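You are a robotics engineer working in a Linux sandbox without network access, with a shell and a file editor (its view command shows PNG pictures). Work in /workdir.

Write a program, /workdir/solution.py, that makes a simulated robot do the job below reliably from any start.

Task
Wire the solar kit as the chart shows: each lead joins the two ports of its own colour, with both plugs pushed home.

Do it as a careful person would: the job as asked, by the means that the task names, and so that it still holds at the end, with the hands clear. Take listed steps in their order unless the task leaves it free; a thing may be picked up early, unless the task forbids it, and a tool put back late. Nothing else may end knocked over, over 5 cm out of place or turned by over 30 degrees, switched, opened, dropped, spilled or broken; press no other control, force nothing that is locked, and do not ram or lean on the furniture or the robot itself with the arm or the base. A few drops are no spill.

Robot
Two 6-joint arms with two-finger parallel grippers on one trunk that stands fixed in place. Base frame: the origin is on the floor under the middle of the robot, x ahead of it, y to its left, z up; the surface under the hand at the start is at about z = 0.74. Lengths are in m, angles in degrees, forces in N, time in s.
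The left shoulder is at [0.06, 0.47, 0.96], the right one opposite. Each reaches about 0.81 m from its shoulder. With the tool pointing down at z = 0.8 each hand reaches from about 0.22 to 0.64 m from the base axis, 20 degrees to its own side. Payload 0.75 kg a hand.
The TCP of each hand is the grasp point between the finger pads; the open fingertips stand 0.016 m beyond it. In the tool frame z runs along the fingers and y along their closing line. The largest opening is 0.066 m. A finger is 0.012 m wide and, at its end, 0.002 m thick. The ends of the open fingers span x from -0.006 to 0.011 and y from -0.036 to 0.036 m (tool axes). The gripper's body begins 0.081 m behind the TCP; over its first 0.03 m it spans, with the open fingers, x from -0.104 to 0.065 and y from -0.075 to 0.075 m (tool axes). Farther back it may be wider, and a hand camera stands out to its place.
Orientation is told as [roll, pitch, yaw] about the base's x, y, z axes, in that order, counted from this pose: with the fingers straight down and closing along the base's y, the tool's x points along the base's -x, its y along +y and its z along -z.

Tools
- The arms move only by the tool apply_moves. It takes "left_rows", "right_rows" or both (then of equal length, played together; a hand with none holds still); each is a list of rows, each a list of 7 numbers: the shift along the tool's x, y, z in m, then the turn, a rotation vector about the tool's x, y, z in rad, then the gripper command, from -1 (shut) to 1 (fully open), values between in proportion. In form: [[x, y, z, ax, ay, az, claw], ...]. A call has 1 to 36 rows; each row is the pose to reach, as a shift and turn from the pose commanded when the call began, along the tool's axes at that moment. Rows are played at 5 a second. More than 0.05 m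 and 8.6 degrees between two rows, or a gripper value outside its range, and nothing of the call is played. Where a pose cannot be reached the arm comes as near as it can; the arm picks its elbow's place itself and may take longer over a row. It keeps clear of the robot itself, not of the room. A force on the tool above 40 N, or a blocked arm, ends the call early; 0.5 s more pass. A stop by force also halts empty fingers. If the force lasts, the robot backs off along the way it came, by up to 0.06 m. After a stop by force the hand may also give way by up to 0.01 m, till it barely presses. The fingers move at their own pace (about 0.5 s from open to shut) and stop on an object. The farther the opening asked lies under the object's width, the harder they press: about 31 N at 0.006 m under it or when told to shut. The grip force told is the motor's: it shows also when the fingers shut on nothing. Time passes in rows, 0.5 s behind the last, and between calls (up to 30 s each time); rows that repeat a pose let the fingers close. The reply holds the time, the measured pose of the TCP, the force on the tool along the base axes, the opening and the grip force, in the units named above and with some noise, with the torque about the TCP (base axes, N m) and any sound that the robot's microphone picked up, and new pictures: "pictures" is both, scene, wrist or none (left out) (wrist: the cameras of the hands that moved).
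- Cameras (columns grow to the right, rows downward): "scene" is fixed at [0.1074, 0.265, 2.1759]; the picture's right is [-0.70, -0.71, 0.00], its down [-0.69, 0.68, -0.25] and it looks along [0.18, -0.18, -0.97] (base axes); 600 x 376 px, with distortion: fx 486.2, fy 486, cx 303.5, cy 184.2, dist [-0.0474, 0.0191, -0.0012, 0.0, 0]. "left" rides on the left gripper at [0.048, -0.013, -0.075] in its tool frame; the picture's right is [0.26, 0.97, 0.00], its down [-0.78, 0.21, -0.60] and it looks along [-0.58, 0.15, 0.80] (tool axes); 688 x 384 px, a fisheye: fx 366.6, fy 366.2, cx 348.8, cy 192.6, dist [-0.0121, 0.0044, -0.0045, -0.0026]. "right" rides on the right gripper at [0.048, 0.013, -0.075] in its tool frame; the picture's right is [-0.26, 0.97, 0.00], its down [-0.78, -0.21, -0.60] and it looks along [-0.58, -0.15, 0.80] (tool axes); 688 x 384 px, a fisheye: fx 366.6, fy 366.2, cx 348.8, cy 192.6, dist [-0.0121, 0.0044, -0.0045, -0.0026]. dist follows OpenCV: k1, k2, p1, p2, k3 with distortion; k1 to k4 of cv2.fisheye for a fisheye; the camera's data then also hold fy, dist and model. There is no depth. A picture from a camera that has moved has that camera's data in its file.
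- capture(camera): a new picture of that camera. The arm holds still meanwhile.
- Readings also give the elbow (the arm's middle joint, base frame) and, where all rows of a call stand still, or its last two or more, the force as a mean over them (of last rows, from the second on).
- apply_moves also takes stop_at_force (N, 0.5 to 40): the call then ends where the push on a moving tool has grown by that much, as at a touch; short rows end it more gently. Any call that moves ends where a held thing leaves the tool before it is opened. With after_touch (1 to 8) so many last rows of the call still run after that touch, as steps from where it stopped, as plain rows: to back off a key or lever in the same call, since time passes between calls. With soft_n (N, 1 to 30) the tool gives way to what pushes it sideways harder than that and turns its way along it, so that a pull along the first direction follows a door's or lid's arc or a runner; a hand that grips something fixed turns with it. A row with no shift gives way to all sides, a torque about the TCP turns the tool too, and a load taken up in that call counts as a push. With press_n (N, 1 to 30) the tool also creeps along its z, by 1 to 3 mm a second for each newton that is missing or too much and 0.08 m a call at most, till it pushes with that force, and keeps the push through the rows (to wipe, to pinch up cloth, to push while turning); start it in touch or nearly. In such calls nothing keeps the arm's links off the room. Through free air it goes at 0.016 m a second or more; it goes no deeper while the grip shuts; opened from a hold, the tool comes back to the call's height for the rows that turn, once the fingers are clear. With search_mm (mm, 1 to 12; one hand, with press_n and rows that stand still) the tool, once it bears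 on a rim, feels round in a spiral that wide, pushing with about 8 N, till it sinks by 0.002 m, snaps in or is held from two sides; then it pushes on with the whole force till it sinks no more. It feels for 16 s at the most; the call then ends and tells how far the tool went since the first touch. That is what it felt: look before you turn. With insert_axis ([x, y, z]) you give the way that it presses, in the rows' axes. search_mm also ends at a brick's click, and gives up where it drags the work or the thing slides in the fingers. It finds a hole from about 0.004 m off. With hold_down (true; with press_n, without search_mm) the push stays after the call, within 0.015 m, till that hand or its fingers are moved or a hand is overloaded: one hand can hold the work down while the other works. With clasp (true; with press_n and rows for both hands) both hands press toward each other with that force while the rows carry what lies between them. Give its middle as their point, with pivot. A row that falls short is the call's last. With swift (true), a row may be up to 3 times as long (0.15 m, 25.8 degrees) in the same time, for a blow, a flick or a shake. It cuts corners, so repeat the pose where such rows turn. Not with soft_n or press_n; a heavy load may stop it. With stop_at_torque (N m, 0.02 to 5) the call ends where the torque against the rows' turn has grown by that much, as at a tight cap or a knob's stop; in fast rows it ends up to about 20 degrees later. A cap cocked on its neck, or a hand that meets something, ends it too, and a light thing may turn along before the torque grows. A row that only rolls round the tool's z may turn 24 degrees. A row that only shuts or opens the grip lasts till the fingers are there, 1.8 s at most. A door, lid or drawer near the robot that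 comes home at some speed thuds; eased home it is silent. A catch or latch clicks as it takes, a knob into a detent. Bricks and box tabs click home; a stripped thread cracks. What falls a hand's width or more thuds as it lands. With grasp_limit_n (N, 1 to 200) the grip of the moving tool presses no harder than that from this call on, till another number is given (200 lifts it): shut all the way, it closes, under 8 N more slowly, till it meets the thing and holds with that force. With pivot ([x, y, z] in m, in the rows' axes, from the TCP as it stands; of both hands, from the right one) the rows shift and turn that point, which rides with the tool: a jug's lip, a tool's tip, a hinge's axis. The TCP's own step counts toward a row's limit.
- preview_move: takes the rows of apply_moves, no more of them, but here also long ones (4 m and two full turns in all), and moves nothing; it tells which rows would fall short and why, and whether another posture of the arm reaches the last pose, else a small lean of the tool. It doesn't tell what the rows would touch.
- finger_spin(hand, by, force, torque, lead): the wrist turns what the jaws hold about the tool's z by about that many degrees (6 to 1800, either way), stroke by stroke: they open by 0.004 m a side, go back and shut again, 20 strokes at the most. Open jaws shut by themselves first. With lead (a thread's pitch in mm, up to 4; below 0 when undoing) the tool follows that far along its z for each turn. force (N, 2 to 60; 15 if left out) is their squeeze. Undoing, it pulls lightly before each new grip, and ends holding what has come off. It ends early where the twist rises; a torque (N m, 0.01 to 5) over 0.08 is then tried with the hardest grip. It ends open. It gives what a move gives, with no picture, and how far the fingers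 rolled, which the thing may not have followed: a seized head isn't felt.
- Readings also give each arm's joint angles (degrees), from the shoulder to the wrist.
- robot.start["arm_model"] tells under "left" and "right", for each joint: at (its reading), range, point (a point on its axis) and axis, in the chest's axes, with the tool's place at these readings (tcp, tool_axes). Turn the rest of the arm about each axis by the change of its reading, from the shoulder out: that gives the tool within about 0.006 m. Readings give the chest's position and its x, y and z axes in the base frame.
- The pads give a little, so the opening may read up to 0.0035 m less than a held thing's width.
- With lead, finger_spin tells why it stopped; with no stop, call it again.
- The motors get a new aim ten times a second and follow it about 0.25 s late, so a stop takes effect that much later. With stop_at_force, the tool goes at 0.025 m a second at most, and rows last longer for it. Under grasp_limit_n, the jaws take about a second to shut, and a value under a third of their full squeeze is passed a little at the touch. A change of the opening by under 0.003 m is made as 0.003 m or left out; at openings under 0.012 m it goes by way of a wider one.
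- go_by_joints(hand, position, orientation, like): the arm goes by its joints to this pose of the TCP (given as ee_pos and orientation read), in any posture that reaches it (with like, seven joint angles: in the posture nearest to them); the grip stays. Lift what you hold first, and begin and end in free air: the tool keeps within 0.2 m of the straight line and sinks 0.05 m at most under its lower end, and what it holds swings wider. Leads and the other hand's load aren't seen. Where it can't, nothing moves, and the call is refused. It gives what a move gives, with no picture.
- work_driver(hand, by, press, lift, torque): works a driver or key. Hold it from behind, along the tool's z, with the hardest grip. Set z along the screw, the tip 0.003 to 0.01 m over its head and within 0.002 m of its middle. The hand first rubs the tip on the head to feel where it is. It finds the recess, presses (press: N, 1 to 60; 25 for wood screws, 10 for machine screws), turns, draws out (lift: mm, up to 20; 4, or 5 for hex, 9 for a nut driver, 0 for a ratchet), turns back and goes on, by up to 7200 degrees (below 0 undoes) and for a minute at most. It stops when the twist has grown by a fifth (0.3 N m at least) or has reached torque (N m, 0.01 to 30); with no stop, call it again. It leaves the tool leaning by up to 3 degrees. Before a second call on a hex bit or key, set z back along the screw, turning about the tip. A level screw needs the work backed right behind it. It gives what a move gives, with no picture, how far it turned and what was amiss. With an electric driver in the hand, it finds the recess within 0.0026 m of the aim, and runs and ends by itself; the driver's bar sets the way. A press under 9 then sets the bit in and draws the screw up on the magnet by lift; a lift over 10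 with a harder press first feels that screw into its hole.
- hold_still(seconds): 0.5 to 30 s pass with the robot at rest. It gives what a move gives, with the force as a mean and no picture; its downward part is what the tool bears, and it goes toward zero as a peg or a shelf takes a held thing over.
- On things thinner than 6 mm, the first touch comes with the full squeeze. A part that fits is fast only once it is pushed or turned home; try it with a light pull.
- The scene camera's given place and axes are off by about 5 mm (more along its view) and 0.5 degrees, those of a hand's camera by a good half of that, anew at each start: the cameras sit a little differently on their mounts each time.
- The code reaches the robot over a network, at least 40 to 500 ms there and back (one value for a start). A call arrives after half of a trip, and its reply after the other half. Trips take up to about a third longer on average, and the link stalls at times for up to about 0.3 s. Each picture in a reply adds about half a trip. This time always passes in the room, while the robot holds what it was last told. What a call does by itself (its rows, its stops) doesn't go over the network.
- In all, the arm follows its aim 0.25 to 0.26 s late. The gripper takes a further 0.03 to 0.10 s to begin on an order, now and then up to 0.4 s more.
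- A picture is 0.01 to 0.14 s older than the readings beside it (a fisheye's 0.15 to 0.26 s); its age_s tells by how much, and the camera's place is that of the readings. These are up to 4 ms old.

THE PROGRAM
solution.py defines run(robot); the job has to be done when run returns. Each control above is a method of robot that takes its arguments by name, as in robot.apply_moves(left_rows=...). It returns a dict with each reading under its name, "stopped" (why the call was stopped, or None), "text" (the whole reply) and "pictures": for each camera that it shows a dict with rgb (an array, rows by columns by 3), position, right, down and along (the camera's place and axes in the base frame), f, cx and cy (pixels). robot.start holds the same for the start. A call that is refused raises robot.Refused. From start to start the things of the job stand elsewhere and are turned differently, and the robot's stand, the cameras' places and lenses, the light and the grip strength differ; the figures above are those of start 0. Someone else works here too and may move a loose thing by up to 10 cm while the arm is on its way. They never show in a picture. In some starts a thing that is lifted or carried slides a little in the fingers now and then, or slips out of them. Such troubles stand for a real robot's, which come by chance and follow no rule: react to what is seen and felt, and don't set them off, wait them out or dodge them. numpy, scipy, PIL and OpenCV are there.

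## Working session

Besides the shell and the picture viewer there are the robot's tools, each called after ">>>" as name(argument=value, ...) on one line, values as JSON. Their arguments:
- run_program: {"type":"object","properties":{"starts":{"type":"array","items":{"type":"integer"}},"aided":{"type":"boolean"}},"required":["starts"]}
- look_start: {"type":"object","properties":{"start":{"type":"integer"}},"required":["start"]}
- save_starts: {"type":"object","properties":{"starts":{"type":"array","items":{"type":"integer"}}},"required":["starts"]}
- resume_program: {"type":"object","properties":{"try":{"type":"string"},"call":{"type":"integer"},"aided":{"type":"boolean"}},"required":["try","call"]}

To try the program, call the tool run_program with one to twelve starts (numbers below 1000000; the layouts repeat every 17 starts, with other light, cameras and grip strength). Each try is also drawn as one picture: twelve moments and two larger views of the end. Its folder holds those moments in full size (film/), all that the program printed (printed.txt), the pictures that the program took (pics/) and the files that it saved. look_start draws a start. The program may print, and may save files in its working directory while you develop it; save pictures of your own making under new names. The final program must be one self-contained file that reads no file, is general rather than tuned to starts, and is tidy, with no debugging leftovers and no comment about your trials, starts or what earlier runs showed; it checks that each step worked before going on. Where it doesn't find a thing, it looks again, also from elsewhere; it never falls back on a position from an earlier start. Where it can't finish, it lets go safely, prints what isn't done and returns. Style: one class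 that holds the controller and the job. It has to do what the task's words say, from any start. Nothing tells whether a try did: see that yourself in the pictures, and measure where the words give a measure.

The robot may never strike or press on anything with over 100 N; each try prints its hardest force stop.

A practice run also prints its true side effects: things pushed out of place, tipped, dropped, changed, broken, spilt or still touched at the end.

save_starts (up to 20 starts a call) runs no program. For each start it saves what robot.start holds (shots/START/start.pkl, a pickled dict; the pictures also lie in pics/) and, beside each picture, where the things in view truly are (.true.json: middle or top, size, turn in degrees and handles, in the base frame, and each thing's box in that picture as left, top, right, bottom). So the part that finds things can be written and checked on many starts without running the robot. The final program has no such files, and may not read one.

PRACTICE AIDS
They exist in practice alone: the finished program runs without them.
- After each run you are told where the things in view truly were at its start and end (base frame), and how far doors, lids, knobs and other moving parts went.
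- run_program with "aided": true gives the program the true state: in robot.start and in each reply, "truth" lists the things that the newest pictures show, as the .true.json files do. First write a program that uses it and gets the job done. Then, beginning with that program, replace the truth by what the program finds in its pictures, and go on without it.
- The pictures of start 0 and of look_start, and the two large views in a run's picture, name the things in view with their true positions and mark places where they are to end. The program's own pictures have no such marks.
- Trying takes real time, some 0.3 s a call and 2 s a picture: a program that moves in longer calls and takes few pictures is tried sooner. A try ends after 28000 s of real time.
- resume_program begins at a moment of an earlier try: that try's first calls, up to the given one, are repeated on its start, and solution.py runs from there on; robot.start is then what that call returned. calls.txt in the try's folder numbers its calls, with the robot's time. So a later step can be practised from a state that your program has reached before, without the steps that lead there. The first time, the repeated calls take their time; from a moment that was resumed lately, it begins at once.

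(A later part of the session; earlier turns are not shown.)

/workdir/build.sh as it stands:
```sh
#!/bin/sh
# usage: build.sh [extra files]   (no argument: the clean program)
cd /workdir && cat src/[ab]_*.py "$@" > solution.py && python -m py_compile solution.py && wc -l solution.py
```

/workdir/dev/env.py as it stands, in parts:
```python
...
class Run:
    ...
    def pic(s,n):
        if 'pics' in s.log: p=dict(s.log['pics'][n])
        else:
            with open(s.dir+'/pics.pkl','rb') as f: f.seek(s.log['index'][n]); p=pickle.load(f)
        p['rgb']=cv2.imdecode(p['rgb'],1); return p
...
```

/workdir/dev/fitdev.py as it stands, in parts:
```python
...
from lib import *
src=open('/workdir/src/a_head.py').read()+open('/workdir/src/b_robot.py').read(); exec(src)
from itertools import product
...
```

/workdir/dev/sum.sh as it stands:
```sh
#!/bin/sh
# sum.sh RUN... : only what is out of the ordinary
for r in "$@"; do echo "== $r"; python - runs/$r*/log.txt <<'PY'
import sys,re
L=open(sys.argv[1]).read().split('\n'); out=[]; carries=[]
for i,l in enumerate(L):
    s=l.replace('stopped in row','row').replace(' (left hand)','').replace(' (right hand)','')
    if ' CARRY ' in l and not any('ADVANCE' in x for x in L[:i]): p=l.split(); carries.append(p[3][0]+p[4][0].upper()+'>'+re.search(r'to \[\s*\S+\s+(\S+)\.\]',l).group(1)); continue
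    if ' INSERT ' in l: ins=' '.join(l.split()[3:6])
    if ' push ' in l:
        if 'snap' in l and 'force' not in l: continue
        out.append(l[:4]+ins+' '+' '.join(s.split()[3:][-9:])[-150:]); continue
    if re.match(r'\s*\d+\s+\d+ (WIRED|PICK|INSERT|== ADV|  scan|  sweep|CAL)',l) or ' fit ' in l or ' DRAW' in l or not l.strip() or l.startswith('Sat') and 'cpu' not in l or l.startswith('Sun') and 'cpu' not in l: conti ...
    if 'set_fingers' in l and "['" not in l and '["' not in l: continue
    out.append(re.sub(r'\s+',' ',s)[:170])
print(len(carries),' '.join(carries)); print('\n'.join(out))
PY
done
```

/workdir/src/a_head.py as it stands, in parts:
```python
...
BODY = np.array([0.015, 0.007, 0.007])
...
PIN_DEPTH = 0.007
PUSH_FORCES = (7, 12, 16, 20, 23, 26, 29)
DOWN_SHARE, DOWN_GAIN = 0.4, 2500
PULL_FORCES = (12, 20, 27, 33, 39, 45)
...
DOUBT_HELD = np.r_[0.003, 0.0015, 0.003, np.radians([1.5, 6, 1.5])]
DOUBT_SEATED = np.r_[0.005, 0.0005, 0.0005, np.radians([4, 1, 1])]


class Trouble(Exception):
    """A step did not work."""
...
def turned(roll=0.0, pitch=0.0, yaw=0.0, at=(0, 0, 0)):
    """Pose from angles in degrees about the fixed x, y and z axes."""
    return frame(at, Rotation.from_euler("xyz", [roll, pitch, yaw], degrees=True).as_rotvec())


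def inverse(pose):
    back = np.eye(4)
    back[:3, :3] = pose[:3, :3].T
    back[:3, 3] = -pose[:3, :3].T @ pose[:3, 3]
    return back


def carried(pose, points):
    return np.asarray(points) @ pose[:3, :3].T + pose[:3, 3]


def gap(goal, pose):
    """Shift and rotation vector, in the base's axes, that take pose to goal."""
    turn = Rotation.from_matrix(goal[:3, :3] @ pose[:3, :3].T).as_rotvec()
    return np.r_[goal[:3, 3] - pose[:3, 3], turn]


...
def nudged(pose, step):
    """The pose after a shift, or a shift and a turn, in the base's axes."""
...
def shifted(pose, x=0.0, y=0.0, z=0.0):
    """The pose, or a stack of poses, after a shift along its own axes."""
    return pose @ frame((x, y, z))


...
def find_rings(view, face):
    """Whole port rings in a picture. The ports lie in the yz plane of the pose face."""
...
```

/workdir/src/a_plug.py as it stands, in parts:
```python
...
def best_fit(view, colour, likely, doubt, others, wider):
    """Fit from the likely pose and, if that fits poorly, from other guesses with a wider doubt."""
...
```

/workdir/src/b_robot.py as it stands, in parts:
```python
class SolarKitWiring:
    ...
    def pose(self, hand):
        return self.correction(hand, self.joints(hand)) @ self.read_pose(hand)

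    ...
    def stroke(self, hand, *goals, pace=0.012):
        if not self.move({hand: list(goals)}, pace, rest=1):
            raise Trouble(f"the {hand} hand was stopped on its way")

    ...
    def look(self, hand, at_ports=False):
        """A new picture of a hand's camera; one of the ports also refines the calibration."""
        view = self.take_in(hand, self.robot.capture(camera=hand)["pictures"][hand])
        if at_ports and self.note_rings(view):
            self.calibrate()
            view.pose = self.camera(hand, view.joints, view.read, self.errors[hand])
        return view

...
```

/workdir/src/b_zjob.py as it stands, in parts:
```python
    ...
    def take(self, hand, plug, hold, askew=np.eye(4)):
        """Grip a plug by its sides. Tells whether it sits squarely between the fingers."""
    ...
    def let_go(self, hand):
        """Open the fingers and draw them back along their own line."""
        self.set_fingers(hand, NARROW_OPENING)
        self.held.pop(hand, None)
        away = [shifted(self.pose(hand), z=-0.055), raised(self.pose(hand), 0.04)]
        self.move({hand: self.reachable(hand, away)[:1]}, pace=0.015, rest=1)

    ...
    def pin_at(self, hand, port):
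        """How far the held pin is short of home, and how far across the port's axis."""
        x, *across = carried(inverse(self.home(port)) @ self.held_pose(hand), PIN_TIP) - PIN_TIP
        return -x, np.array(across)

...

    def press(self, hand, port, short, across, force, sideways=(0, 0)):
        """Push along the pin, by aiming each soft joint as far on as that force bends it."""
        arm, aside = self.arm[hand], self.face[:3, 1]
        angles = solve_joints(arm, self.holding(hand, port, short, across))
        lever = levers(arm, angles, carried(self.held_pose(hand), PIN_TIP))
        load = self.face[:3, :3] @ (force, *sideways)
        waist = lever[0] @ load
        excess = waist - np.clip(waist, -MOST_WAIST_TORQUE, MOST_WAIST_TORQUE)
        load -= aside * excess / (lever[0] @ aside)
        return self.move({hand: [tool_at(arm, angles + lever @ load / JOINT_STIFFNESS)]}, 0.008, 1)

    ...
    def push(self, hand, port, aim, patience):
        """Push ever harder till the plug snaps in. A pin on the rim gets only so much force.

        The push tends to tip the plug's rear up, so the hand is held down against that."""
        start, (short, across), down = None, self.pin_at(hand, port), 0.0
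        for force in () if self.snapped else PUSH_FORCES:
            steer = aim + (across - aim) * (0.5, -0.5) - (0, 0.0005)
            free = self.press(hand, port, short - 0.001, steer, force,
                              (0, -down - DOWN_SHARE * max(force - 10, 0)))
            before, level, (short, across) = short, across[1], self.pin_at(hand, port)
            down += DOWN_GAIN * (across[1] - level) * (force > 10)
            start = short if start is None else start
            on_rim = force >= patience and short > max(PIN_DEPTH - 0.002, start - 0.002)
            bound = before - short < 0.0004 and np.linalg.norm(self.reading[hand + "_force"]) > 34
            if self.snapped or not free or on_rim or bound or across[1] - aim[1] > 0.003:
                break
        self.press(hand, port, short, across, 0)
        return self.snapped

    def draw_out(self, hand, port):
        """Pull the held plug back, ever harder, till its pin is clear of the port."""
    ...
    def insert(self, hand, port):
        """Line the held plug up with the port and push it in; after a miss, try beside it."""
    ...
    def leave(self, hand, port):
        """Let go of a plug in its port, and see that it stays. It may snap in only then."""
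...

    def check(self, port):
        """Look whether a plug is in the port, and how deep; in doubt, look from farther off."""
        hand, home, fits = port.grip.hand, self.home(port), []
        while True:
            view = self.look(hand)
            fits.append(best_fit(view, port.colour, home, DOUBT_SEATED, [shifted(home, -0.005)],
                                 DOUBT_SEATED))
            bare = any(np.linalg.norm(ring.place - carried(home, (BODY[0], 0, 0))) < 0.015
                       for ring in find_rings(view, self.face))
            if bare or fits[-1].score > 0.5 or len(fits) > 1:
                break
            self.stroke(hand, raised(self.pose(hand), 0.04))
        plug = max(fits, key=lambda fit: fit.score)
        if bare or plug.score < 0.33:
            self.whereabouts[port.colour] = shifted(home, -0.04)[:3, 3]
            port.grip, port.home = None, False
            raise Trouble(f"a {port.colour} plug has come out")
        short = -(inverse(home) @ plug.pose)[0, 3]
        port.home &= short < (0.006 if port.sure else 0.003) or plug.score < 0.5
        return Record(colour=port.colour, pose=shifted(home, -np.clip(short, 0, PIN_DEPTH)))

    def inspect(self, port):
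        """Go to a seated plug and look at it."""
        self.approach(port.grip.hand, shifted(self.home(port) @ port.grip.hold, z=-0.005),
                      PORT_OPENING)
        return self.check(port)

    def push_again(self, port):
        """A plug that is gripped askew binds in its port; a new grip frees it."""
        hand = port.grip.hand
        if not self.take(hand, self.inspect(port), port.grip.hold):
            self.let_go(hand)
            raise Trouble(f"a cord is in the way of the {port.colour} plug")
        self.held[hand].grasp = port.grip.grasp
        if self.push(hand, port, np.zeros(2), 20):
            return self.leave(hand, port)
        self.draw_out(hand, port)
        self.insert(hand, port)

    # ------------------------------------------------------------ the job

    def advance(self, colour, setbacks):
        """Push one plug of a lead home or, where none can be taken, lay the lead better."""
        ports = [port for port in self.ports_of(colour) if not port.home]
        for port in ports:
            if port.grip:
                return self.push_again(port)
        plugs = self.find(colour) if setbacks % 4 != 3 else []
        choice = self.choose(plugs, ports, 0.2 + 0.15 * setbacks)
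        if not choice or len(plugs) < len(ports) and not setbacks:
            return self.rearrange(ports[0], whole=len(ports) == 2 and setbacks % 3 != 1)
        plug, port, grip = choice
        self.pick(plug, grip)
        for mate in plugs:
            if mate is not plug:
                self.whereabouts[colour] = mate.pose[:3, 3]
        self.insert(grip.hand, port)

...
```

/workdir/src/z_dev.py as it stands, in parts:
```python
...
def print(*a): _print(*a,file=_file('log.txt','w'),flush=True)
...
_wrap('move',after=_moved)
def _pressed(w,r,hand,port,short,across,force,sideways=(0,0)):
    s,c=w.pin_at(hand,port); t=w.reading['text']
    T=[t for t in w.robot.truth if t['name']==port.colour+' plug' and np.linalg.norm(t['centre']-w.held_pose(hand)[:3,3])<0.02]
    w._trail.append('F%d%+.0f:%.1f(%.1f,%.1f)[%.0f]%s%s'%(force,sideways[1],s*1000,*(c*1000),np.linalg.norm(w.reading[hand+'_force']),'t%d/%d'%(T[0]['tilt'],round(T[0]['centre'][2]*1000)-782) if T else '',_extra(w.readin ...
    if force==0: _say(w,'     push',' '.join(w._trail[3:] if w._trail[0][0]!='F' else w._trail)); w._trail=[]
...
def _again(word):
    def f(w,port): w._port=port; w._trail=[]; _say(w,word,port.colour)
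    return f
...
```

View /workdir/dev/o.png

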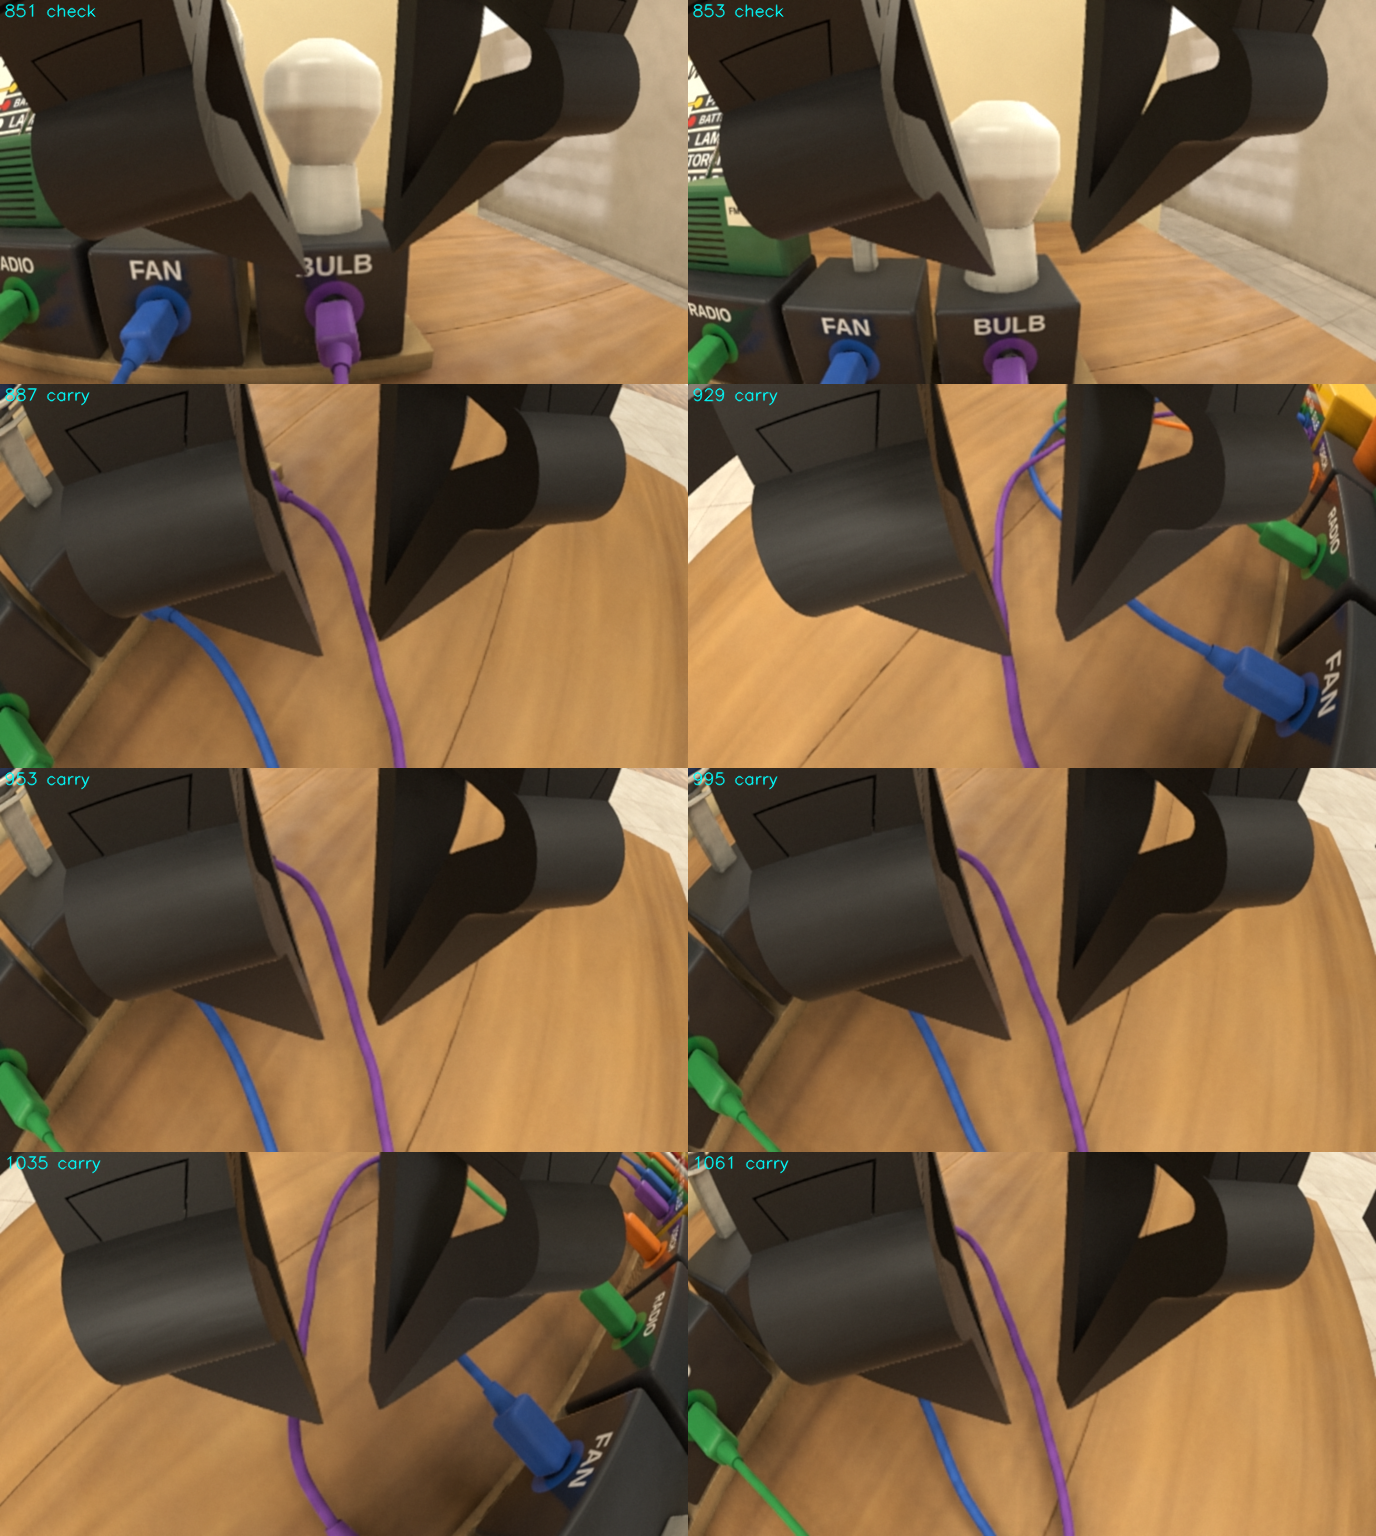

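```bash
cd /workdir && python - <<'E'
p='src/b_zjob.py'; s=open(p).read()
def sub(a,b):
    global s
    assert s.count(a)==1,(s.count(a),a); s=s.replace(a,b)
sub("def press(self, hand, port, short, across, force, sideways=(0, 0)):","def press(self, hand, port, short, across, force, down=0):")
sub("load = self.face[:3, :3] @ (force, *sideways)","load = self.face[:3, :3] @ (force, 0, -down)")
sub('''        The push tends to tip the plug's rear up, so the hand is held down against that."""
        start, (short, across), down = None, self.pin_at(hand, port), 0.0
        for force in () if self.snapped else PUSH_FORCES:
            steer = aim + (across - aim) * (0.5, -0.5) - (0, 0.0005)
            free = self.press(hand, port, short - 0.001, steer, force,
                              (0, -down - DOWN_SHARE * max(force - 10, 0)))
            before, level, (short, across) = short, across[1], self.pin_at(hand, port)
            down += DOWN_GAIN * (across[1] - level) * (force > 10)
            start = short if start is None else start
            on_rim = force >= patience and short > max(PIN_DEPTH - 0.002, start - 0.002)
''','''        The fingers bear above the pin and would tip the plug's rear up, so they also press down."""
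        first, (short, across), down = None, self.pin_at(hand, port), 0
        for force in () if self.snapped else PUSH_FORCES:
            if first:
                down = DOWN_SHARE * (force - 10) + DOWN_STIFFNESS * (across[1] - first.height)
            steer = aim + (across - aim) * (0.5, -0.5) - (0, 0.0005)
            free = self.press(hand, port, short - 0.001, steer, force, down)
            before, (short, across) = short, self.pin_at(hand, port)
            first = first or Record(short=short, height=across[1])
            on_rim = force >= patience and short > max(PIN_DEPTH, first.short) - 0.002
''')
old=s[s.index("    def check(self, port):"):s.index("    def inspect(self")]
new='''    def check(self, port):
        """Look whether a plug is in the port, and how deep; in doubt, look from farther off."""
        hand, home, fits = port.grip.hand, self.home(port), []
        while not fits or len(fits) == 1 and fits[0].score < 0.5:
            if fits:
                self.stroke(hand, nudged(self.pose(hand), (-0.035, 0, 0.02)))
            view = self.look(hand)
            if any(np.linalg.norm(ring.place - carried(home, (BODY[0], 0, 0))) < 0.015
                   for ring in find_rings(view, self.face)):
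                self.whereabouts[port.colour] = shifted(home, -0.04)[:3, 3]
                port.grip, port.home = None, False
                raise Trouble(f"a {port.colour} plug has come out")
            fits.append(best_fit(view, port.colour, home, DOUBT_SEATED,
                                 [shifted(home, -0.005) @ turned(pitch=pitch) for pitch in (0, 8)],
                                 DOUBT_STARTED))
        plug = max(fits, key=lambda fit: fit.score)
        short = -(inverse(home) @ plug.pose)[0, 3]
        port.home &= short < (0.006 if port.sure else 0.003) if plug.score > 0.5 else port.sure
        return Record(colour=port.colour, pose=shifted(home, -np.clip(short, 0, PIN_DEPTH)))

'''
s=s.replace(old,new)
old=s[s.index("    def push_again(self"):s.index("    # ------------------------------------------------------------ the job")]
new='''    def push_again(self, port, afresh):
        """A plug that binds in its port is freed by a new grip, or else put in afresh."""
        plug, grip = self.inspect(port), port.grip
        port.grip = None
        square = self.take(grip.hand, plug, grip.hold)
        port.grip = grip
        if not square:
            self.let_go(grip.hand)
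            raise Trouble(f"a cord is in the way of the {port.colour} plug")
        self.held[grip.hand].grasp = grip.grasp
        if self.push(grip.hand, port, np.zeros(2), 20) or not afresh:
            return self.leave(grip.hand, port)
        self.draw_out(grip.hand, port)
        self.insert(grip.hand, port)

'''
s=s.replace(old,new)
sub("return self.push_again(port)","return self.push_again(port, afresh=setbacks % 2 == 0)")
open(p,'w').write(s)
p='src/a_head.py'; s=open(p).read()
sub("DOWN_SHARE, DOWN_GAIN = 0.4, 2500","DOWN_SHARE, DOWN_STIFFNESS = 0.4, 2500.0")
sub("DOUBT_SEATED = np.r_[0.005, 0.0005, 0.0005, np.radians([4, 1, 1])]\n","DOUBT_SEATED = np.r_[0.005, 0.0005, 0.0005, np.radians([4, 1, 1])]\nDOUBT_STARTED = np.r_[0.004, 0.0015, 0.001, np.radians([4, 4, 4])]\n")
open(p,'w').write(s)
p='src/z_dev.py'; s=open(p).read()
sub("force,sideways=(0,0)):","force,down=0):"); sub("force,sideways[1],","force,-down,")
sub("def f(w,port): w._port","def f(w,port,**k): w._port")
open(p,'w').write(s)
E
cat > dev/checks.py <<'E'
# refit all 'check' pictures with the present code
exec(open('/workdir/dev/env.py').read())
for name in sys.argv[1:]:
    R=Run(name); out=[]; ims=[]
    for f in R.fits(['check']):
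        v=R.view(f.n); home=f.guess
        p=best_fit(v,f.colour,home,DOUBT_SEATED,[shifted(home,-0.005)@turned(pitch=q) for q in (0,8)],DOUBT_STARTED)
        d=gap(inverse(home)@p.pose,np.eye(4)); e=gap(inverse(home)@f.pose,np.eye(4))
        T=[t for t in R.pic(f.n)['truth'] if t['name']==f.colour+' plug' and np.linalg.norm(t['centre']-home[:3,3])<0.02]
        if abs(p.score-f.score)>0.02 or p.score<0.6 or d[0]<-0.003:
            print(name,f.n,f.colour,'old %.2f %.1f'%(f.score,e[0]*1000),'new %.2f'%p.score,d[:3]*1000,np.degrees(d[3:]),(T[0]['centre'][0],T[0]['tilt']) if T else '')
E
python dev/checks.py 021_start53 021_start54 021_start56 021_start51
```

```text
021_start53 322 orange old 0.59 1.2 new 0.59 [ 1.16 -0.1   0.04] [2.2  0.44 0.35] (0.519, 87)
021_start53 347 orange old 0.52 -1.5 new 0.64 [-1.99 -1.91  0.72] [1.93 1.79 2.73] (0.519, 90)
021_start53 619 blue old 0.45 -0.2 new 0.69 [-0.55  0.48  1.07] [ 5.2   7.22 -0.86] 
021_start53 621 blue old 0.29 -2.1 new 0.39 [-0.48  0.69  0.04] [ 2.59  6.49 -0.03] 
021_start53 624 blue old 0.49 2.6 new 0.69 [-1.49  0.84  0.73] [ 4.67  8.16 -1.79] 
021_start53 626 blue old 0.39 -2.2 new 0.56 [-0.91  0.78  0.09] [ 3.58  6.42 -0.07] 
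021_start53 655 blue old 0.46 -2.5 new 0.58 [-3.6  -1.54  0.74] [ 1.77  1.52 -2.17] 
021_start53 657 blue old 0.59 -2.1 new 0.80 [-1.37 -0.44  0.56] [2.32 5.27 2.91] 
021_start53 660 blue old 0.48 -2.1 new 0.73 [-1.38 -0.64  0.97] [1.76 6.12 2.64] 
021_start53 662 blue old 0.27 -1.9 new 0.44 [-0.31 -1.13  0.17] [-0.26  6.38  2.82] 
021_start53 788 purple old 0.62 -0.7 new 0.72 [-0.08 -0.3   0.63] [ 3.62  7.56 -0.34] 
021_start53 791 purple old 0.64 -0.2 new 0.79 [0.63 0.44 0.32] [ 3.93  6.63 -0.05] 
021_start53 851 purple old 0.21 -4.1 new 0.64 [-6.13  4.2   0.91] [0.79 5.1  0.59] 
021_start53 853 purple old 0.30 -4.3 new 0.30 [-4.32  1.18 -0.02] [-2.23  0.02  0.51] 
021_start53 1182 purple old 0.64 -1.4 new 0.78 [-1.63  0.24  0.82] [ 4.04  5.73 -1.31] 
021_start53 1185 purple old 0.66 -0.8 new 0.84 [-0.27  0.6   0.73] [ 3.96  7.38 -0.64] 
021_start53 1216 purple old 0.79 -4.5 new 0.79 [-4.48  0.51 -0.27] [ 3.24  0.41 -0.34] 
021_start53 1219 purple old 0.85 -4.5 new 0.85 [-4.49  0.71 -0.3 ] [ 3.32  0.18 -0.49] 
021_start54 403 orange old 0.58 -0.7 new 0.58 [-0.74 -0.2   0.05] [-1.13  0.21  0.53] (0.52, 90)
021_start54 782 yellow old 0.60 0.6 new 0.60 [0.64 0.21 0.07] [-2.07  0.31 -0.26] (0.519, 87)
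021_start56 427 orange old 0.62 -0.9 new 0.74 [-1.76 -0.81  0.97] [0.93 2.37 3.87] (0.517, 88)
021_start56 446 orange old 0.61 -5.6 new 0.61 [-5.61 -1.84  0.38] [1.49 0.11 0.78] (0.516, 92)
021_start56 449 orange old 0.79 -3.8 new 0.79 [-3.82 -0.93  0.23] [0.92 0.29 1.5 ] (0.516, 92)
021_start56 680 blue old 0.45 1.1 new 0.58 [ 1.22 -0.38  1.1 ] [3.91 9.11 0.15] 
021_start56 682 blue old 0.52 -1.3 new 0.74 [ 0.32 -0.66  0.28] [2.86 8.19 0.43] 
021_start56 685 blue old 0.42 3.5 new 0.63 [ 1.37 -0.    0.8 ] [4.01 9.27 0.8 ] 
021_start56 687 blue old 0.47 -1.0 new 0.60 [ 0.44 -0.2   0.15] [2.95 6.99 0.28] 
021_start56 742 blue old 0.43 -1.0 new 0.63 [ 0.15 -0.76  1.  ] [3.48 7.61 1.97] 
021_start56 744 blue old 0.39 -1.6 new 0.54 [-0.34 -0.55  0.17] [2.27 6.84 2.59] 
021_start56 747 blue old 0.45 -2.1 new 0.70 [-0.77 -0.74  0.9 ] [1.59 7.12 2.2 ] 
021_start56 749 blue old 0.35 -1.5 new 0.52 [ 0.09 -0.82  0.12] [1.49 7.33 2.27] 
021_start56 778 blue old 0.62 -0.9 new 0.72 [-1.17 -0.06  0.85] [2.7  4.36 0.21] 
021_start56 781 blue old 0.62 -0.2 new 0.74 [-0.55  0.01  0.83] [1.56 4.45 0.08] 
021_start56 812 blue old 0.40 -0.3 new 0.67 [ 0.9  -0.25  0.91] [3.76 9.05 0.93] 
021_start56 814 blue old 0.53 -1.8 new 0.63 [-0.83 -0.63  0.14] [3.73 6.69 0.17] 
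021_start56 817 blue old 0.50 0.4 new 0.69 [ 1.82 -0.22  0.7 ] [4.02 8.86 0.62] 
021_start56 1052 purple old 0.39 -1.3 new 0.66 [ 0.27 -0.81  0.83] [2.3  6.8  2.54] 
021_start56 1054 purple old 0.63 0.2 new 0.79 [ 1.41 -0.25  0.02] [3.67 7.75 1.32] 
021_start56 1057 purple old 0.49 -0.3 new 0.72 [ 1.23 -0.54  0.41] [3.24 8.84 1.33] 
021_start56 1059 purple old 0.52 -1.3 new 0.71 [ 0.05 -0.51 -0.13] [2.73 7.97 1.24] 
021_start56 1120 purple old 0.60 -1.9 new 0.71 [-0.63 -0.3   0.81] [3.5  6.66 1.26] 
021_start56 1123 purple old 0.53 0.4 new 0.53 [ 0.42 -0.12  0.05] [1.43 0.33 0.55] 
021_start51 390 orange old 0.58 1.0 new 0.58 [ 0.99 -0.04  0.03] [2.45 0.39 0.19] (0.519, 87)
021_start51 596 red old 0.55 1.2 new 0.55 [1.21 0.06 0.09] [-3.    0.38 -0.35] (0.519, 87)
```

```bash
cd /workdir && ./build.sh src/z_dev.py && cp solution.py dev/sol_024.py
```

```text
1641 solution.py
```

>>> save_starts(starts=[58,59,61,63,66,67])

```text
shots/58: start.pkl, pics/000_scene.true.json, pics/000_right.true.json, pics/000_left.true.json
shots/59: start.pkl, pics/000_scene.true.json, pics/000_right.true.json, pics/000_left.true.json
shots/61: start.pkl, pics/000_scene.true.json, pics/000_right.true.json, pics/000_left.true.json
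shots/63: start.pkl, pics/000_scene.true.json, pics/000_right.true.json, pics/000_left.true.json
shots/66: start.pkl, pics/000_scene.true.json, pics/000_right.true.json, pics/000_left.true.json
shots/67: start.pkl, pics/000_scene.true.json, pics/000_right.true.json, pics/000_left.true.json
```

>>> run_program(starts=[58,59,61,63,66,67], aided=true)

```text
start 58: the program ran to its end; ended at 1222 s after 718 calls; force stops 1, the hardest at 43 N; side effects: none; picture: runs/025_start58/film.png
truly, at the start (base frame, m): yellow lead middle [0.29, 0.2, 0.744]; yellow plug middle [0.414, 0.254, 0.747], turned -71.0 degrees; yellow plug middle [0.411, 0.19, 0.747], turned -77.0 degrees; red lead middle [0.334, -0.183, 0.743]; red plug middle [0.437, -0.107, 0.747], turned -67.0 degrees; red plug middle [0.46, -0.162, 0.747], turned -67.0 degrees; white lead middle [0.288, -0.028, 0.743]; white plug middle [0.403, 0.03, 0.747], turned -77.0 degrees; white plug middle [0.417, -0.029, 0.747], turned -77.0 degrees; orange lead middle [0.338, -0.346, 0.744]; orange plug middle [0.471, -0.386, 0.747], turned -118.0 degrees; orange plug middle [0.422, -0.431, 0.747], turned -117.0 degrees; green lead middle [0.343, 0.261, 0.743]; green plug middle [0.431, 0.355, 0.747], turned -56.0 degrees; green plug middle [0.464, 0.305, 0.747], turned -56.0 degrees; blue lead middle [0.338, -0.295, 0.744]
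truly, at the end (base frame, m): yellow lead middle [0.416, 0.247, 0.763]; yellow plug middle [0.52, 0.385, 0.782], turned -90.0 degrees; yellow plug middle [0.52, 0.108, 0.782], turned -90.0 degrees; red lead middle [0.405, 0.176, 0.76]; red plug middle [0.52, 0.277, 0.782], turned -90.0 degrees; red plug middle [0.52, 0.072, 0.782], turned -90.0 degrees; white lead middle [0.399, 0.112, 0.758]; white plug middle [0.519, 0.185, 0.782], turned -89.0 degrees; white plug middle [0.519, 0.036, 0.781], turned -89.0 degrees; orange lead middle [0.402, -0.085, 0.759]; orange plug middle [0.519, -0.001, 0.782], turned -88.0 degrees; orange plug middle [0.52, -0.175, 0.782], turned -90.0 degrees; green lead middle [0.407, -0.15, 0.76]; green plug middle [0.52, -0.036, 0.782], turned -89.0 degrees; green plug middle [0.519, -0.255, 0.782], turned -91.0 degrees; blue lead middle [0.414, -0.203, 0.762]
wired 14 t 1222 steps 14

start 59: the program ran to its end; ended at 1638 s after 1007 calls; force stops 2, the hardest at 40 N; side effects: none; picture: runs/025_start59/film.png
truly, at the start (base frame, m): yellow lead middle [0.333, 0.213, 0.743]; yellow plug middle [0.436, 0.289, 0.747], turned -67.0 degrees; yellow plug middle [0.459, 0.233, 0.747], turned -67.0 degrees; red lead middle [0.286, -0.118, 0.743]; red plug middle [0.412, -0.09, 0.747], turned -91.0 degrees; red plug middle [0.411, -0.15, 0.747], turned -91.0 degrees; white lead middle [0.292, 0.011, 0.743]; white plug middle [0.418, 0.008, 0.747], turned -107.0 degrees; white plug middle [0.408, -0.052, 0.747], turned -107.0 degrees; orange lead middle [0.366, -0.492, 0.743]; orange plug middle [0.46, -0.404, 0.747], turned -60.0 degrees; orange plug middle [0.489, -0.456, 0.747], turned -60.0 degrees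; green lead middle [0.305, 0.367, 0.743]; green plug middle [0.417, 0.431, 0.747], turned -74.0 degrees; green plug middle [0.433, 0.373, 0.747], turned -74.0 degrees; blue lead middle [0.361, -0.19, 0.743]
truly, at the end (base frame, m): yellow lead middle [0.417, 0.247, 0.763]; yellow plug middle [0.52, 0.385, 0.782], turned -90.0 degrees; yellow plug middle [0.52, 0.108, 0.782], turned -90.0 degrees; red lead middle [0.405, 0.176, 0.761]; red plug middle [0.52, 0.277, 0.782], turned -90.0 degrees; red plug middle [0.52, 0.072, 0.782], turned -90.0 degrees; white lead middle [0.4, 0.113, 0.76]; white plug middle [0.52, 0.185, 0.782], turned -90.0 degrees; white plug middle [0.52, 0.036, 0.782], turned -90.0 degrees; orange lead middle [0.402, -0.086, 0.757]; orange plug middle [0.519, -0.001, 0.782], turned -88.0 degrees; orange plug middle [0.52, -0.175, 0.781], turned -90.0 degrees; green lead middle [0.434, -0.157, 0.776]; green plug middle [0.519, -0.037, 0.782], turned 92.0 degrees; green plug middle [0.52, -0.255, 0.782], turned -94.0 degrees; blue lead middle [0.415, -0.208, 0.76]
wired 14 t 1638 steps 21

start 61: the program ran to its end; ended at 1276 s after 754 calls; force stops 0; side effects: none; picture: runs/025_start61/film.png
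truly, at the start (base frame, m): yellow lead middle [0.289, 0.188, 0.744]; yellow plug middle [0.397, 0.256, 0.747], turned -70.0 degrees; yellow plug middle [0.417, 0.2, 0.747], turned -74.0 degrees; red lead middle [0.358, -0.1, 0.743]; red plug middle [0.484, -0.122, 0.747], turned -113.0 degrees; red plug middle [0.46, -0.177, 0.747], turned -113.0 degrees; white lead middle [0.289, -0.008, 0.743]; white plug middle [0.407, 0.043, 0.747], turned -80.0 degrees; white plug middle [0.417, -0.016, 0.747], turned -80.0 degrees; orange lead middle [0.346, -0.422, 0.743]; orange plug middle [0.453, -0.352, 0.747], turned -71.0 degrees; orange plug middle [0.473, -0.409, 0.747], turned -71.0 degrees; green lead middle [0.274, 0.286, 0.743]; green plug middle [0.362, 0.379, 0.747], turned -57.0 degrees; green plug middle [0.395, 0.329, 0.747], turned -57.0 degrees; blue lead middle [0.334, -0.319, 0.743]
truly, at the end (base frame, m): yellow lead middle [0.416, 0.246, 0.763]; yellow plug middle [0.52, 0.385, 0.782], turned -89.0 degrees; yellow plug middle [0.52, 0.108, 0.782], turned -90.0 degrees; red lead middle [0.405, 0.176, 0.76]; red plug middle [0.52, 0.277, 0.782], turned -90.0 degrees; red plug middle [0.519, 0.072, 0.782], turned -90.0 degrees; white lead middle [0.4, 0.109, 0.76]; white plug middle [0.52, 0.185, 0.782], turned -90.0 degrees; white plug middle [0.52, 0.036, 0.782], turned -90.0 degrees; orange lead middle [0.402, -0.084, 0.759]; orange plug middle [0.519, -0.001, 0.782], turned -88.0 degrees; orange plug middle [0.52, -0.175, 0.782], turned -90.0 degrees; green lead middle [0.407, -0.148, 0.76]; green plug middle [0.52, -0.036, 0.782], turned -89.0 degrees; green plug middle [0.52, -0.255, 0.782], turned -90.0 degrees; blue lead middle [0.414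, -0.204, 0.761]
wired 14 t 1275 steps 14

start 63: the program ran to its end; ended at 1149 s after 715 calls; force stops 0; side effects: none; picture: runs/025_start63/film.png
truly, at the start (base frame, m): yellow lead middle [0.346, 0.273, 0.743]; yellow plug middle [0.471, 0.289, 0.747], turned -92.0 degrees; yellow plug middle [0.469, 0.23, 0.747], turned -97.0 degrees; red lead middle [0.316, -0.057, 0.745]; red plug middle [0.435, -0.096, 0.747], turned -121.0 degrees; red plug middle [0.411, -0.147, 0.747], turned -122.0 degrees; white lead middle [0.306, 0.008, 0.743]; white plug middle [0.431, 0.041, 0.747], turned -86.0 degrees; white plug middle [0.431, -0.015, 0.747], turned -90.0 degrees; orange lead middle [0.27, -0.374, 0.743]; orange plug middle [0.389, -0.326, 0.747], turned -81.0 degrees; orange plug middle [0.398, -0.385, 0.747], turned -81.0 degrees; green lead middle [0.35, 0.388, 0.743]; green plug middle [0.478, 0.398, 0.747], turned -99.0 degrees; green plug middle [0.469, 0.339, 0.747], turned -99.0 degrees; blue lead middle [0.345, -0.213, 0.743]
truly, at the end (base frame, m): yellow lead middle [0.416, 0.246, 0.763]; yellow plug middle [0.52, 0.385, 0.782], turned -89.0 degrees; yellow plug middle [0.52, 0.108, 0.782], turned -90.0 degrees; red lead middle [0.404, 0.175, 0.761]; red plug middle [0.519, 0.277, 0.782], turned -89.0 degrees; red plug middle [0.52, 0.072, 0.782], turned -90.0 degrees; white lead middle [0.4, 0.111, 0.759]; white plug middle [0.52, 0.185, 0.782], turned -90.0 degrees; white plug middle [0.52, 0.036, 0.782], turned -90.0 degrees; orange lead middle [0.402, -0.092, 0.759]; orange plug middle [0.52, 0.0, 0.782], turned -89.0 degrees; orange plug middle [0.52, -0.175, 0.782], turned -90.0 degrees; green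 lead middle [0.406, -0.145, 0.761]; green plug middle [0.52, -0.036, 0.782], turned -89.0 degrees; green plug middle [0.519, -0.255, 0.782], turned -91.0 degrees; blue lead middle [0.414, -0.203, 0.761]
wired 14 t 1149 steps 14

start 66: the program ran to its end; ended at 1334 s after 697 calls; force stops 0; side effects: none; picture: runs/025_start66/film.png
truly, at the start (base frame, m): yellow lead middle [0.35, 0.287, 0.743]; yellow plug middle [0.479, 0.286, 0.747], turned -104.0 degrees; yellow plug middle [0.464, 0.227, 0.747], turned -104.0 degrees; red lead middle [0.303, -0.079, 0.744]; red plug middle [0.426, -0.114, 0.747], turned -118.0 degrees; red plug middle [0.397, -0.165, 0.747], turned -120.0 degrees; white lead middle [0.321, -0.008, 0.743]; white plug middle [0.435, 0.052, 0.747], turned -76.0 degrees; white plug middle [0.449, -0.006, 0.747], turned -77.0 degrees; orange lead middle [0.363, -0.49, 0.743]; orange plug middle [0.454, -0.4, 0.747], turned -59.0 degrees; orange plug middle [0.485, -0.451, 0.747], turned -59.0 degrees; green lead middle [0.309, 0.424, 0.743]; green plug middle [0.432, 0.385, 0.747], turned -121.0 degrees; green plug middle [0.401, 0.334, 0.747], turned -121.0 degrees; blue lead middle [0.356, -0.276, 0.743]
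truly, at the end (base frame, m): yellow lead middle [0.416, 0.246, 0.764]; yellow plug middle [0.52, 0.385, 0.782], turned -89.0 degrees; yellow plug middle [0.52, 0.108, 0.782], turned -90.0 degrees; red lead middle [0.405, 0.175, 0.761]; red plug middle [0.519, 0.277, 0.782], turned -89.0 degrees; red plug middle [0.52, 0.072, 0.782], turned -90.0 degrees; white lead middle [0.399, 0.111, 0.76]; white plug middle [0.519, 0.185, 0.782], turned -90.0 degrees; white plug middle [0.519, 0.036, 0.782], turned -90.0 degrees; orange lead middle [0.402, -0.088, 0.759]; orange plug middle [0.52, 0.0, 0.782], turned -89.0 degrees; orange plug middle [0.52, -0.175, 0.782], turned -90.0 degrees; green lead middle [0.406, -0.147, 0.76]; green plug middle [0.52, -0.036, 0.782], turned -90.0 degrees; green plug middle [0.519, -0.255, 0.782], turned -91.0 degrees; blue lead middle [0.413, -0.204, 0.761]
wired 14 t 1333 steps 14

start 67: the program ran to its end; ended at 1647 s after 1010 calls; force stops 1, the hardest at 40 N; side effects: none; picture: runs/025_start67/film.png
truly, at the start (base frame, m): yellow lead middle [0.349, 0.181, 0.744]; yellow plug middle [0.456, 0.263, 0.747], turned -65.0 degrees; yellow plug middle [0.468, 0.203, 0.747], turned -63.0 degrees; red lead middle [0.356, -0.133, 0.743]; red plug middle [0.474, -0.083, 0.747], turned -81.0 degrees; red plug middle [0.484, -0.142, 0.747], turned -81.0 degrees; white lead middle [0.339, 0.022, 0.743]; white plug middle [0.465, 0.05, 0.747], turned -91.0 degrees; white plug middle [0.464, -0.01, 0.747], turned -91.0 degrees; orange lead middle [0.336, -0.424, 0.743]; orange plug middle [0.457, -0.383, 0.747], turned -85.0 degrees; orange plug middle [0.462, -0.443, 0.747], turned -85.0 degrees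; green lead middle [0.293, 0.389, 0.743]; green plug middle [0.416, 0.43, 0.747], turned -85.0 degrees; green plug middle [0.421, 0.37, 0.747], turned -85.0 degrees; blue lead middle [0.264, -0.269, 0.743]
truly, at the end (base frame, m): yellow lead middle [0.417, 0.248, 0.763]; yellow plug middle [0.52, 0.385, 0.782], turned -90.0 degrees; yellow plug middle [0.52, 0.108, 0.782], turned -90.0 degrees; red lead middle [0.404, 0.176, 0.76]; red plug middle [0.52, 0.277, 0.782], turned -89.0 degrees; red plug middle [0.519, 0.072, 0.782], turned -90.0 degrees; white lead middle [0.399, 0.112, 0.759]; white plug middle [0.52, 0.185, 0.782], turned -90.0 degrees; white plug middle [0.519, 0.036, 0.782], turned -90.0 degrees; orange lead middle [0.401, -0.089, 0.759]; orange plug middle [0.52, 0.0, 0.782], turned -88.0 degrees; orange plug middle [0.52, -0.175, 0.782], turned -90.0 degrees; green lead middle [0.41, -0.156, 0.76]; green plug middle [0.52, -0.036, 0.782], turned -89.0 degrees; green plug middle [0.52, -0.255, 0.782], turned -90.0 degrees; blue lead middle [0.414, -0.205, 0.763]
wired 14 t 1647 steps 16
```

```bash
cd /workdir; dev/sum.sh 025_start58 025_start59 025_start61 025_start63 025_start66 025_start67
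```

```text
== 025_start58
10 rP>-489 lR>489 rO>-121 rB>-367 rB>-365 lW>129 lG>-3 lY>369 rG>-242 lR>251
125 232 close_in r P[ 256. -325. 758.] miss[ 2.4 2.2 -2.9] F[ 1. -1. 3.] op 15.0 ['row 2: force 43 N ']
the right hand was stopped on its way
All leads are wired.
Sat Jan 2 03:44:41 2027 cpu 74 wired 14
== 025_start59
11 lY>484 lR>249 rB>-360 rO>-120 rP>-488 rP>-487 lW>130 lW>130 lG>-2 rG>-247 lY>361
180 316 close_in r P[250. 74. 762.] miss[-2.5 3.5 -4.9] F[ -5. -10. 6.] op 15.6 ['right hand out of reach, approached as far as the arm can: row 1 (row 1: the arm would m
the right hand was stopped on its way
236 432 carry l P[243. 128. 776.] miss[-4.7 1.6 -5.8] F[ 3. -2. 4.] op 2.3 ['left hand out of reach, approached as far as the arm can: row 2 (row 2: the arm would meet']
the left hand was stopped on its way
236 432 PUT BACK left
452 left white 189 F20-5:2.0(0.0,-1.4)[35]t93/-1 F23-6:1.0(0.5,-1.6)[37]t94/-2 F26-6:0.6(-0.3,-1.6)[3]t94/-2['row 2: force 40 N '] F0+0:0.5(-0.3,-1.7)[15]t95/-2
455 796 STARTED white
456 796 AGAIN white
468 left white 189 F16-3:3.4(0.7,0.2)[34]t94/-2 F20-4:2.4(1.1,-0.3)[37]t95/-2 F23-4:2.6(0.3,-0.3)[2]t95/-2['row 3: force 40 N '] F0+0:2.5(0.3,-0.3)[9]t95/-2
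471 815 STARTED white
472 815 AGAIN white
482 left white 189 F7+0:5.2(0.4,-0.1)[22]t94/-1 F12-1:5.0(0.6,-0.0)[30]t94/-1 F16-2:4.9(0.9,-0.0)[38]t94/-1 F0+0:5.0(0.4,-0.1)[6]t94/-2
the white plug has slipped
490 841 PUT BACK left
496 850 REARRANGE white True
510 866 CARRY left white at [246. 155.] -3 len 242 to [240. 130.] worth 6.4/11.1
596 1014 REARRANGE green True
610 1029 CARRY right green at [ 227. -245.] -5 len 242 to [ 242. -248.] worth 3.8/5.8
the green cord is not where it was
616 1045 REARRANGE green False
630 1060 CARRY right green at [ 347. -271.] 49 len 116 to [ 360. -213.] worth 10.0/35.0
690 1159 REARRANGE green False
704 1173 CARRY right green at [ 415. -222.] 22 len 117 to [ 360. -110.] worth 10.0/33.8
All leads are wired.
Sat Jan 2 03:53:12 2027 cpu 108 wired 14
== 025_start61
10 lR>479 rO>-127 rB>-367 rP>-490 lW>128 lG>-3 lY>360 rG>-242 lY>359 lR>247
the fingers did not get the yellow cord alone
All leads are wired.
Sat Jan 2 03:45:33 2027 cpu 81 wired 14
== 025_start63
9 rP>-488 lW>129 lY>488 lR>252 rO>-129 rB>-360 lG>3 rG>-248 lY>371
All leads are wired.
Sat Jan 2 03:43:47 2027 cpu 73 wired 14
== 025_start66
9 lG>487 lY>372 lR>251 rO>-121 rP>-489 rB>-361 lW>128 lG>4 rG>-241
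All leads are wired.
Sat Jan 2 03:45:50 2027 cpu 70 wired 14
== 025_start67
16 lR>489 rO>-125 rP>-479 rB>-368 lY>242 lW>132 lY>6 lR>250 lG>490 lY>360 lY>364 lY>369 lG>-1 lG>-2 rG>-244 rG>-243
326 601 carry l P[ 325. -3. 1064.] miss[-1.4 1.9 11.6] F[ 8. -10. 6.] op 0.0 ['row 19: the held thing left the tool']
the left hand was stopped on its way
the fingers did not get the green cord alone
the fingers did not get the green cord alone
627 1074 REARRANGE green True
641 1087 CARRY right green at [ 230. -266.] 14 len 242 to [ 241. -249.] worth 4.0/8.6
673 1152 REARRANGE green False
687 1165 CARRY right green at [ 351. -215.] -19 len 114 to [ 363. -289.] worth 10.0/34.4
740 right green -35 F23-3:-3.9(-0.4,-0.7)[8]t89/0['heard: snap', 'row 2: force 40 N '] F0+0:-3.9(-0.3,-0.8)[2]t89/0
All leads are wired.
Sat Jan 2 03:53:25 2027 cpu 109 wired 14
```

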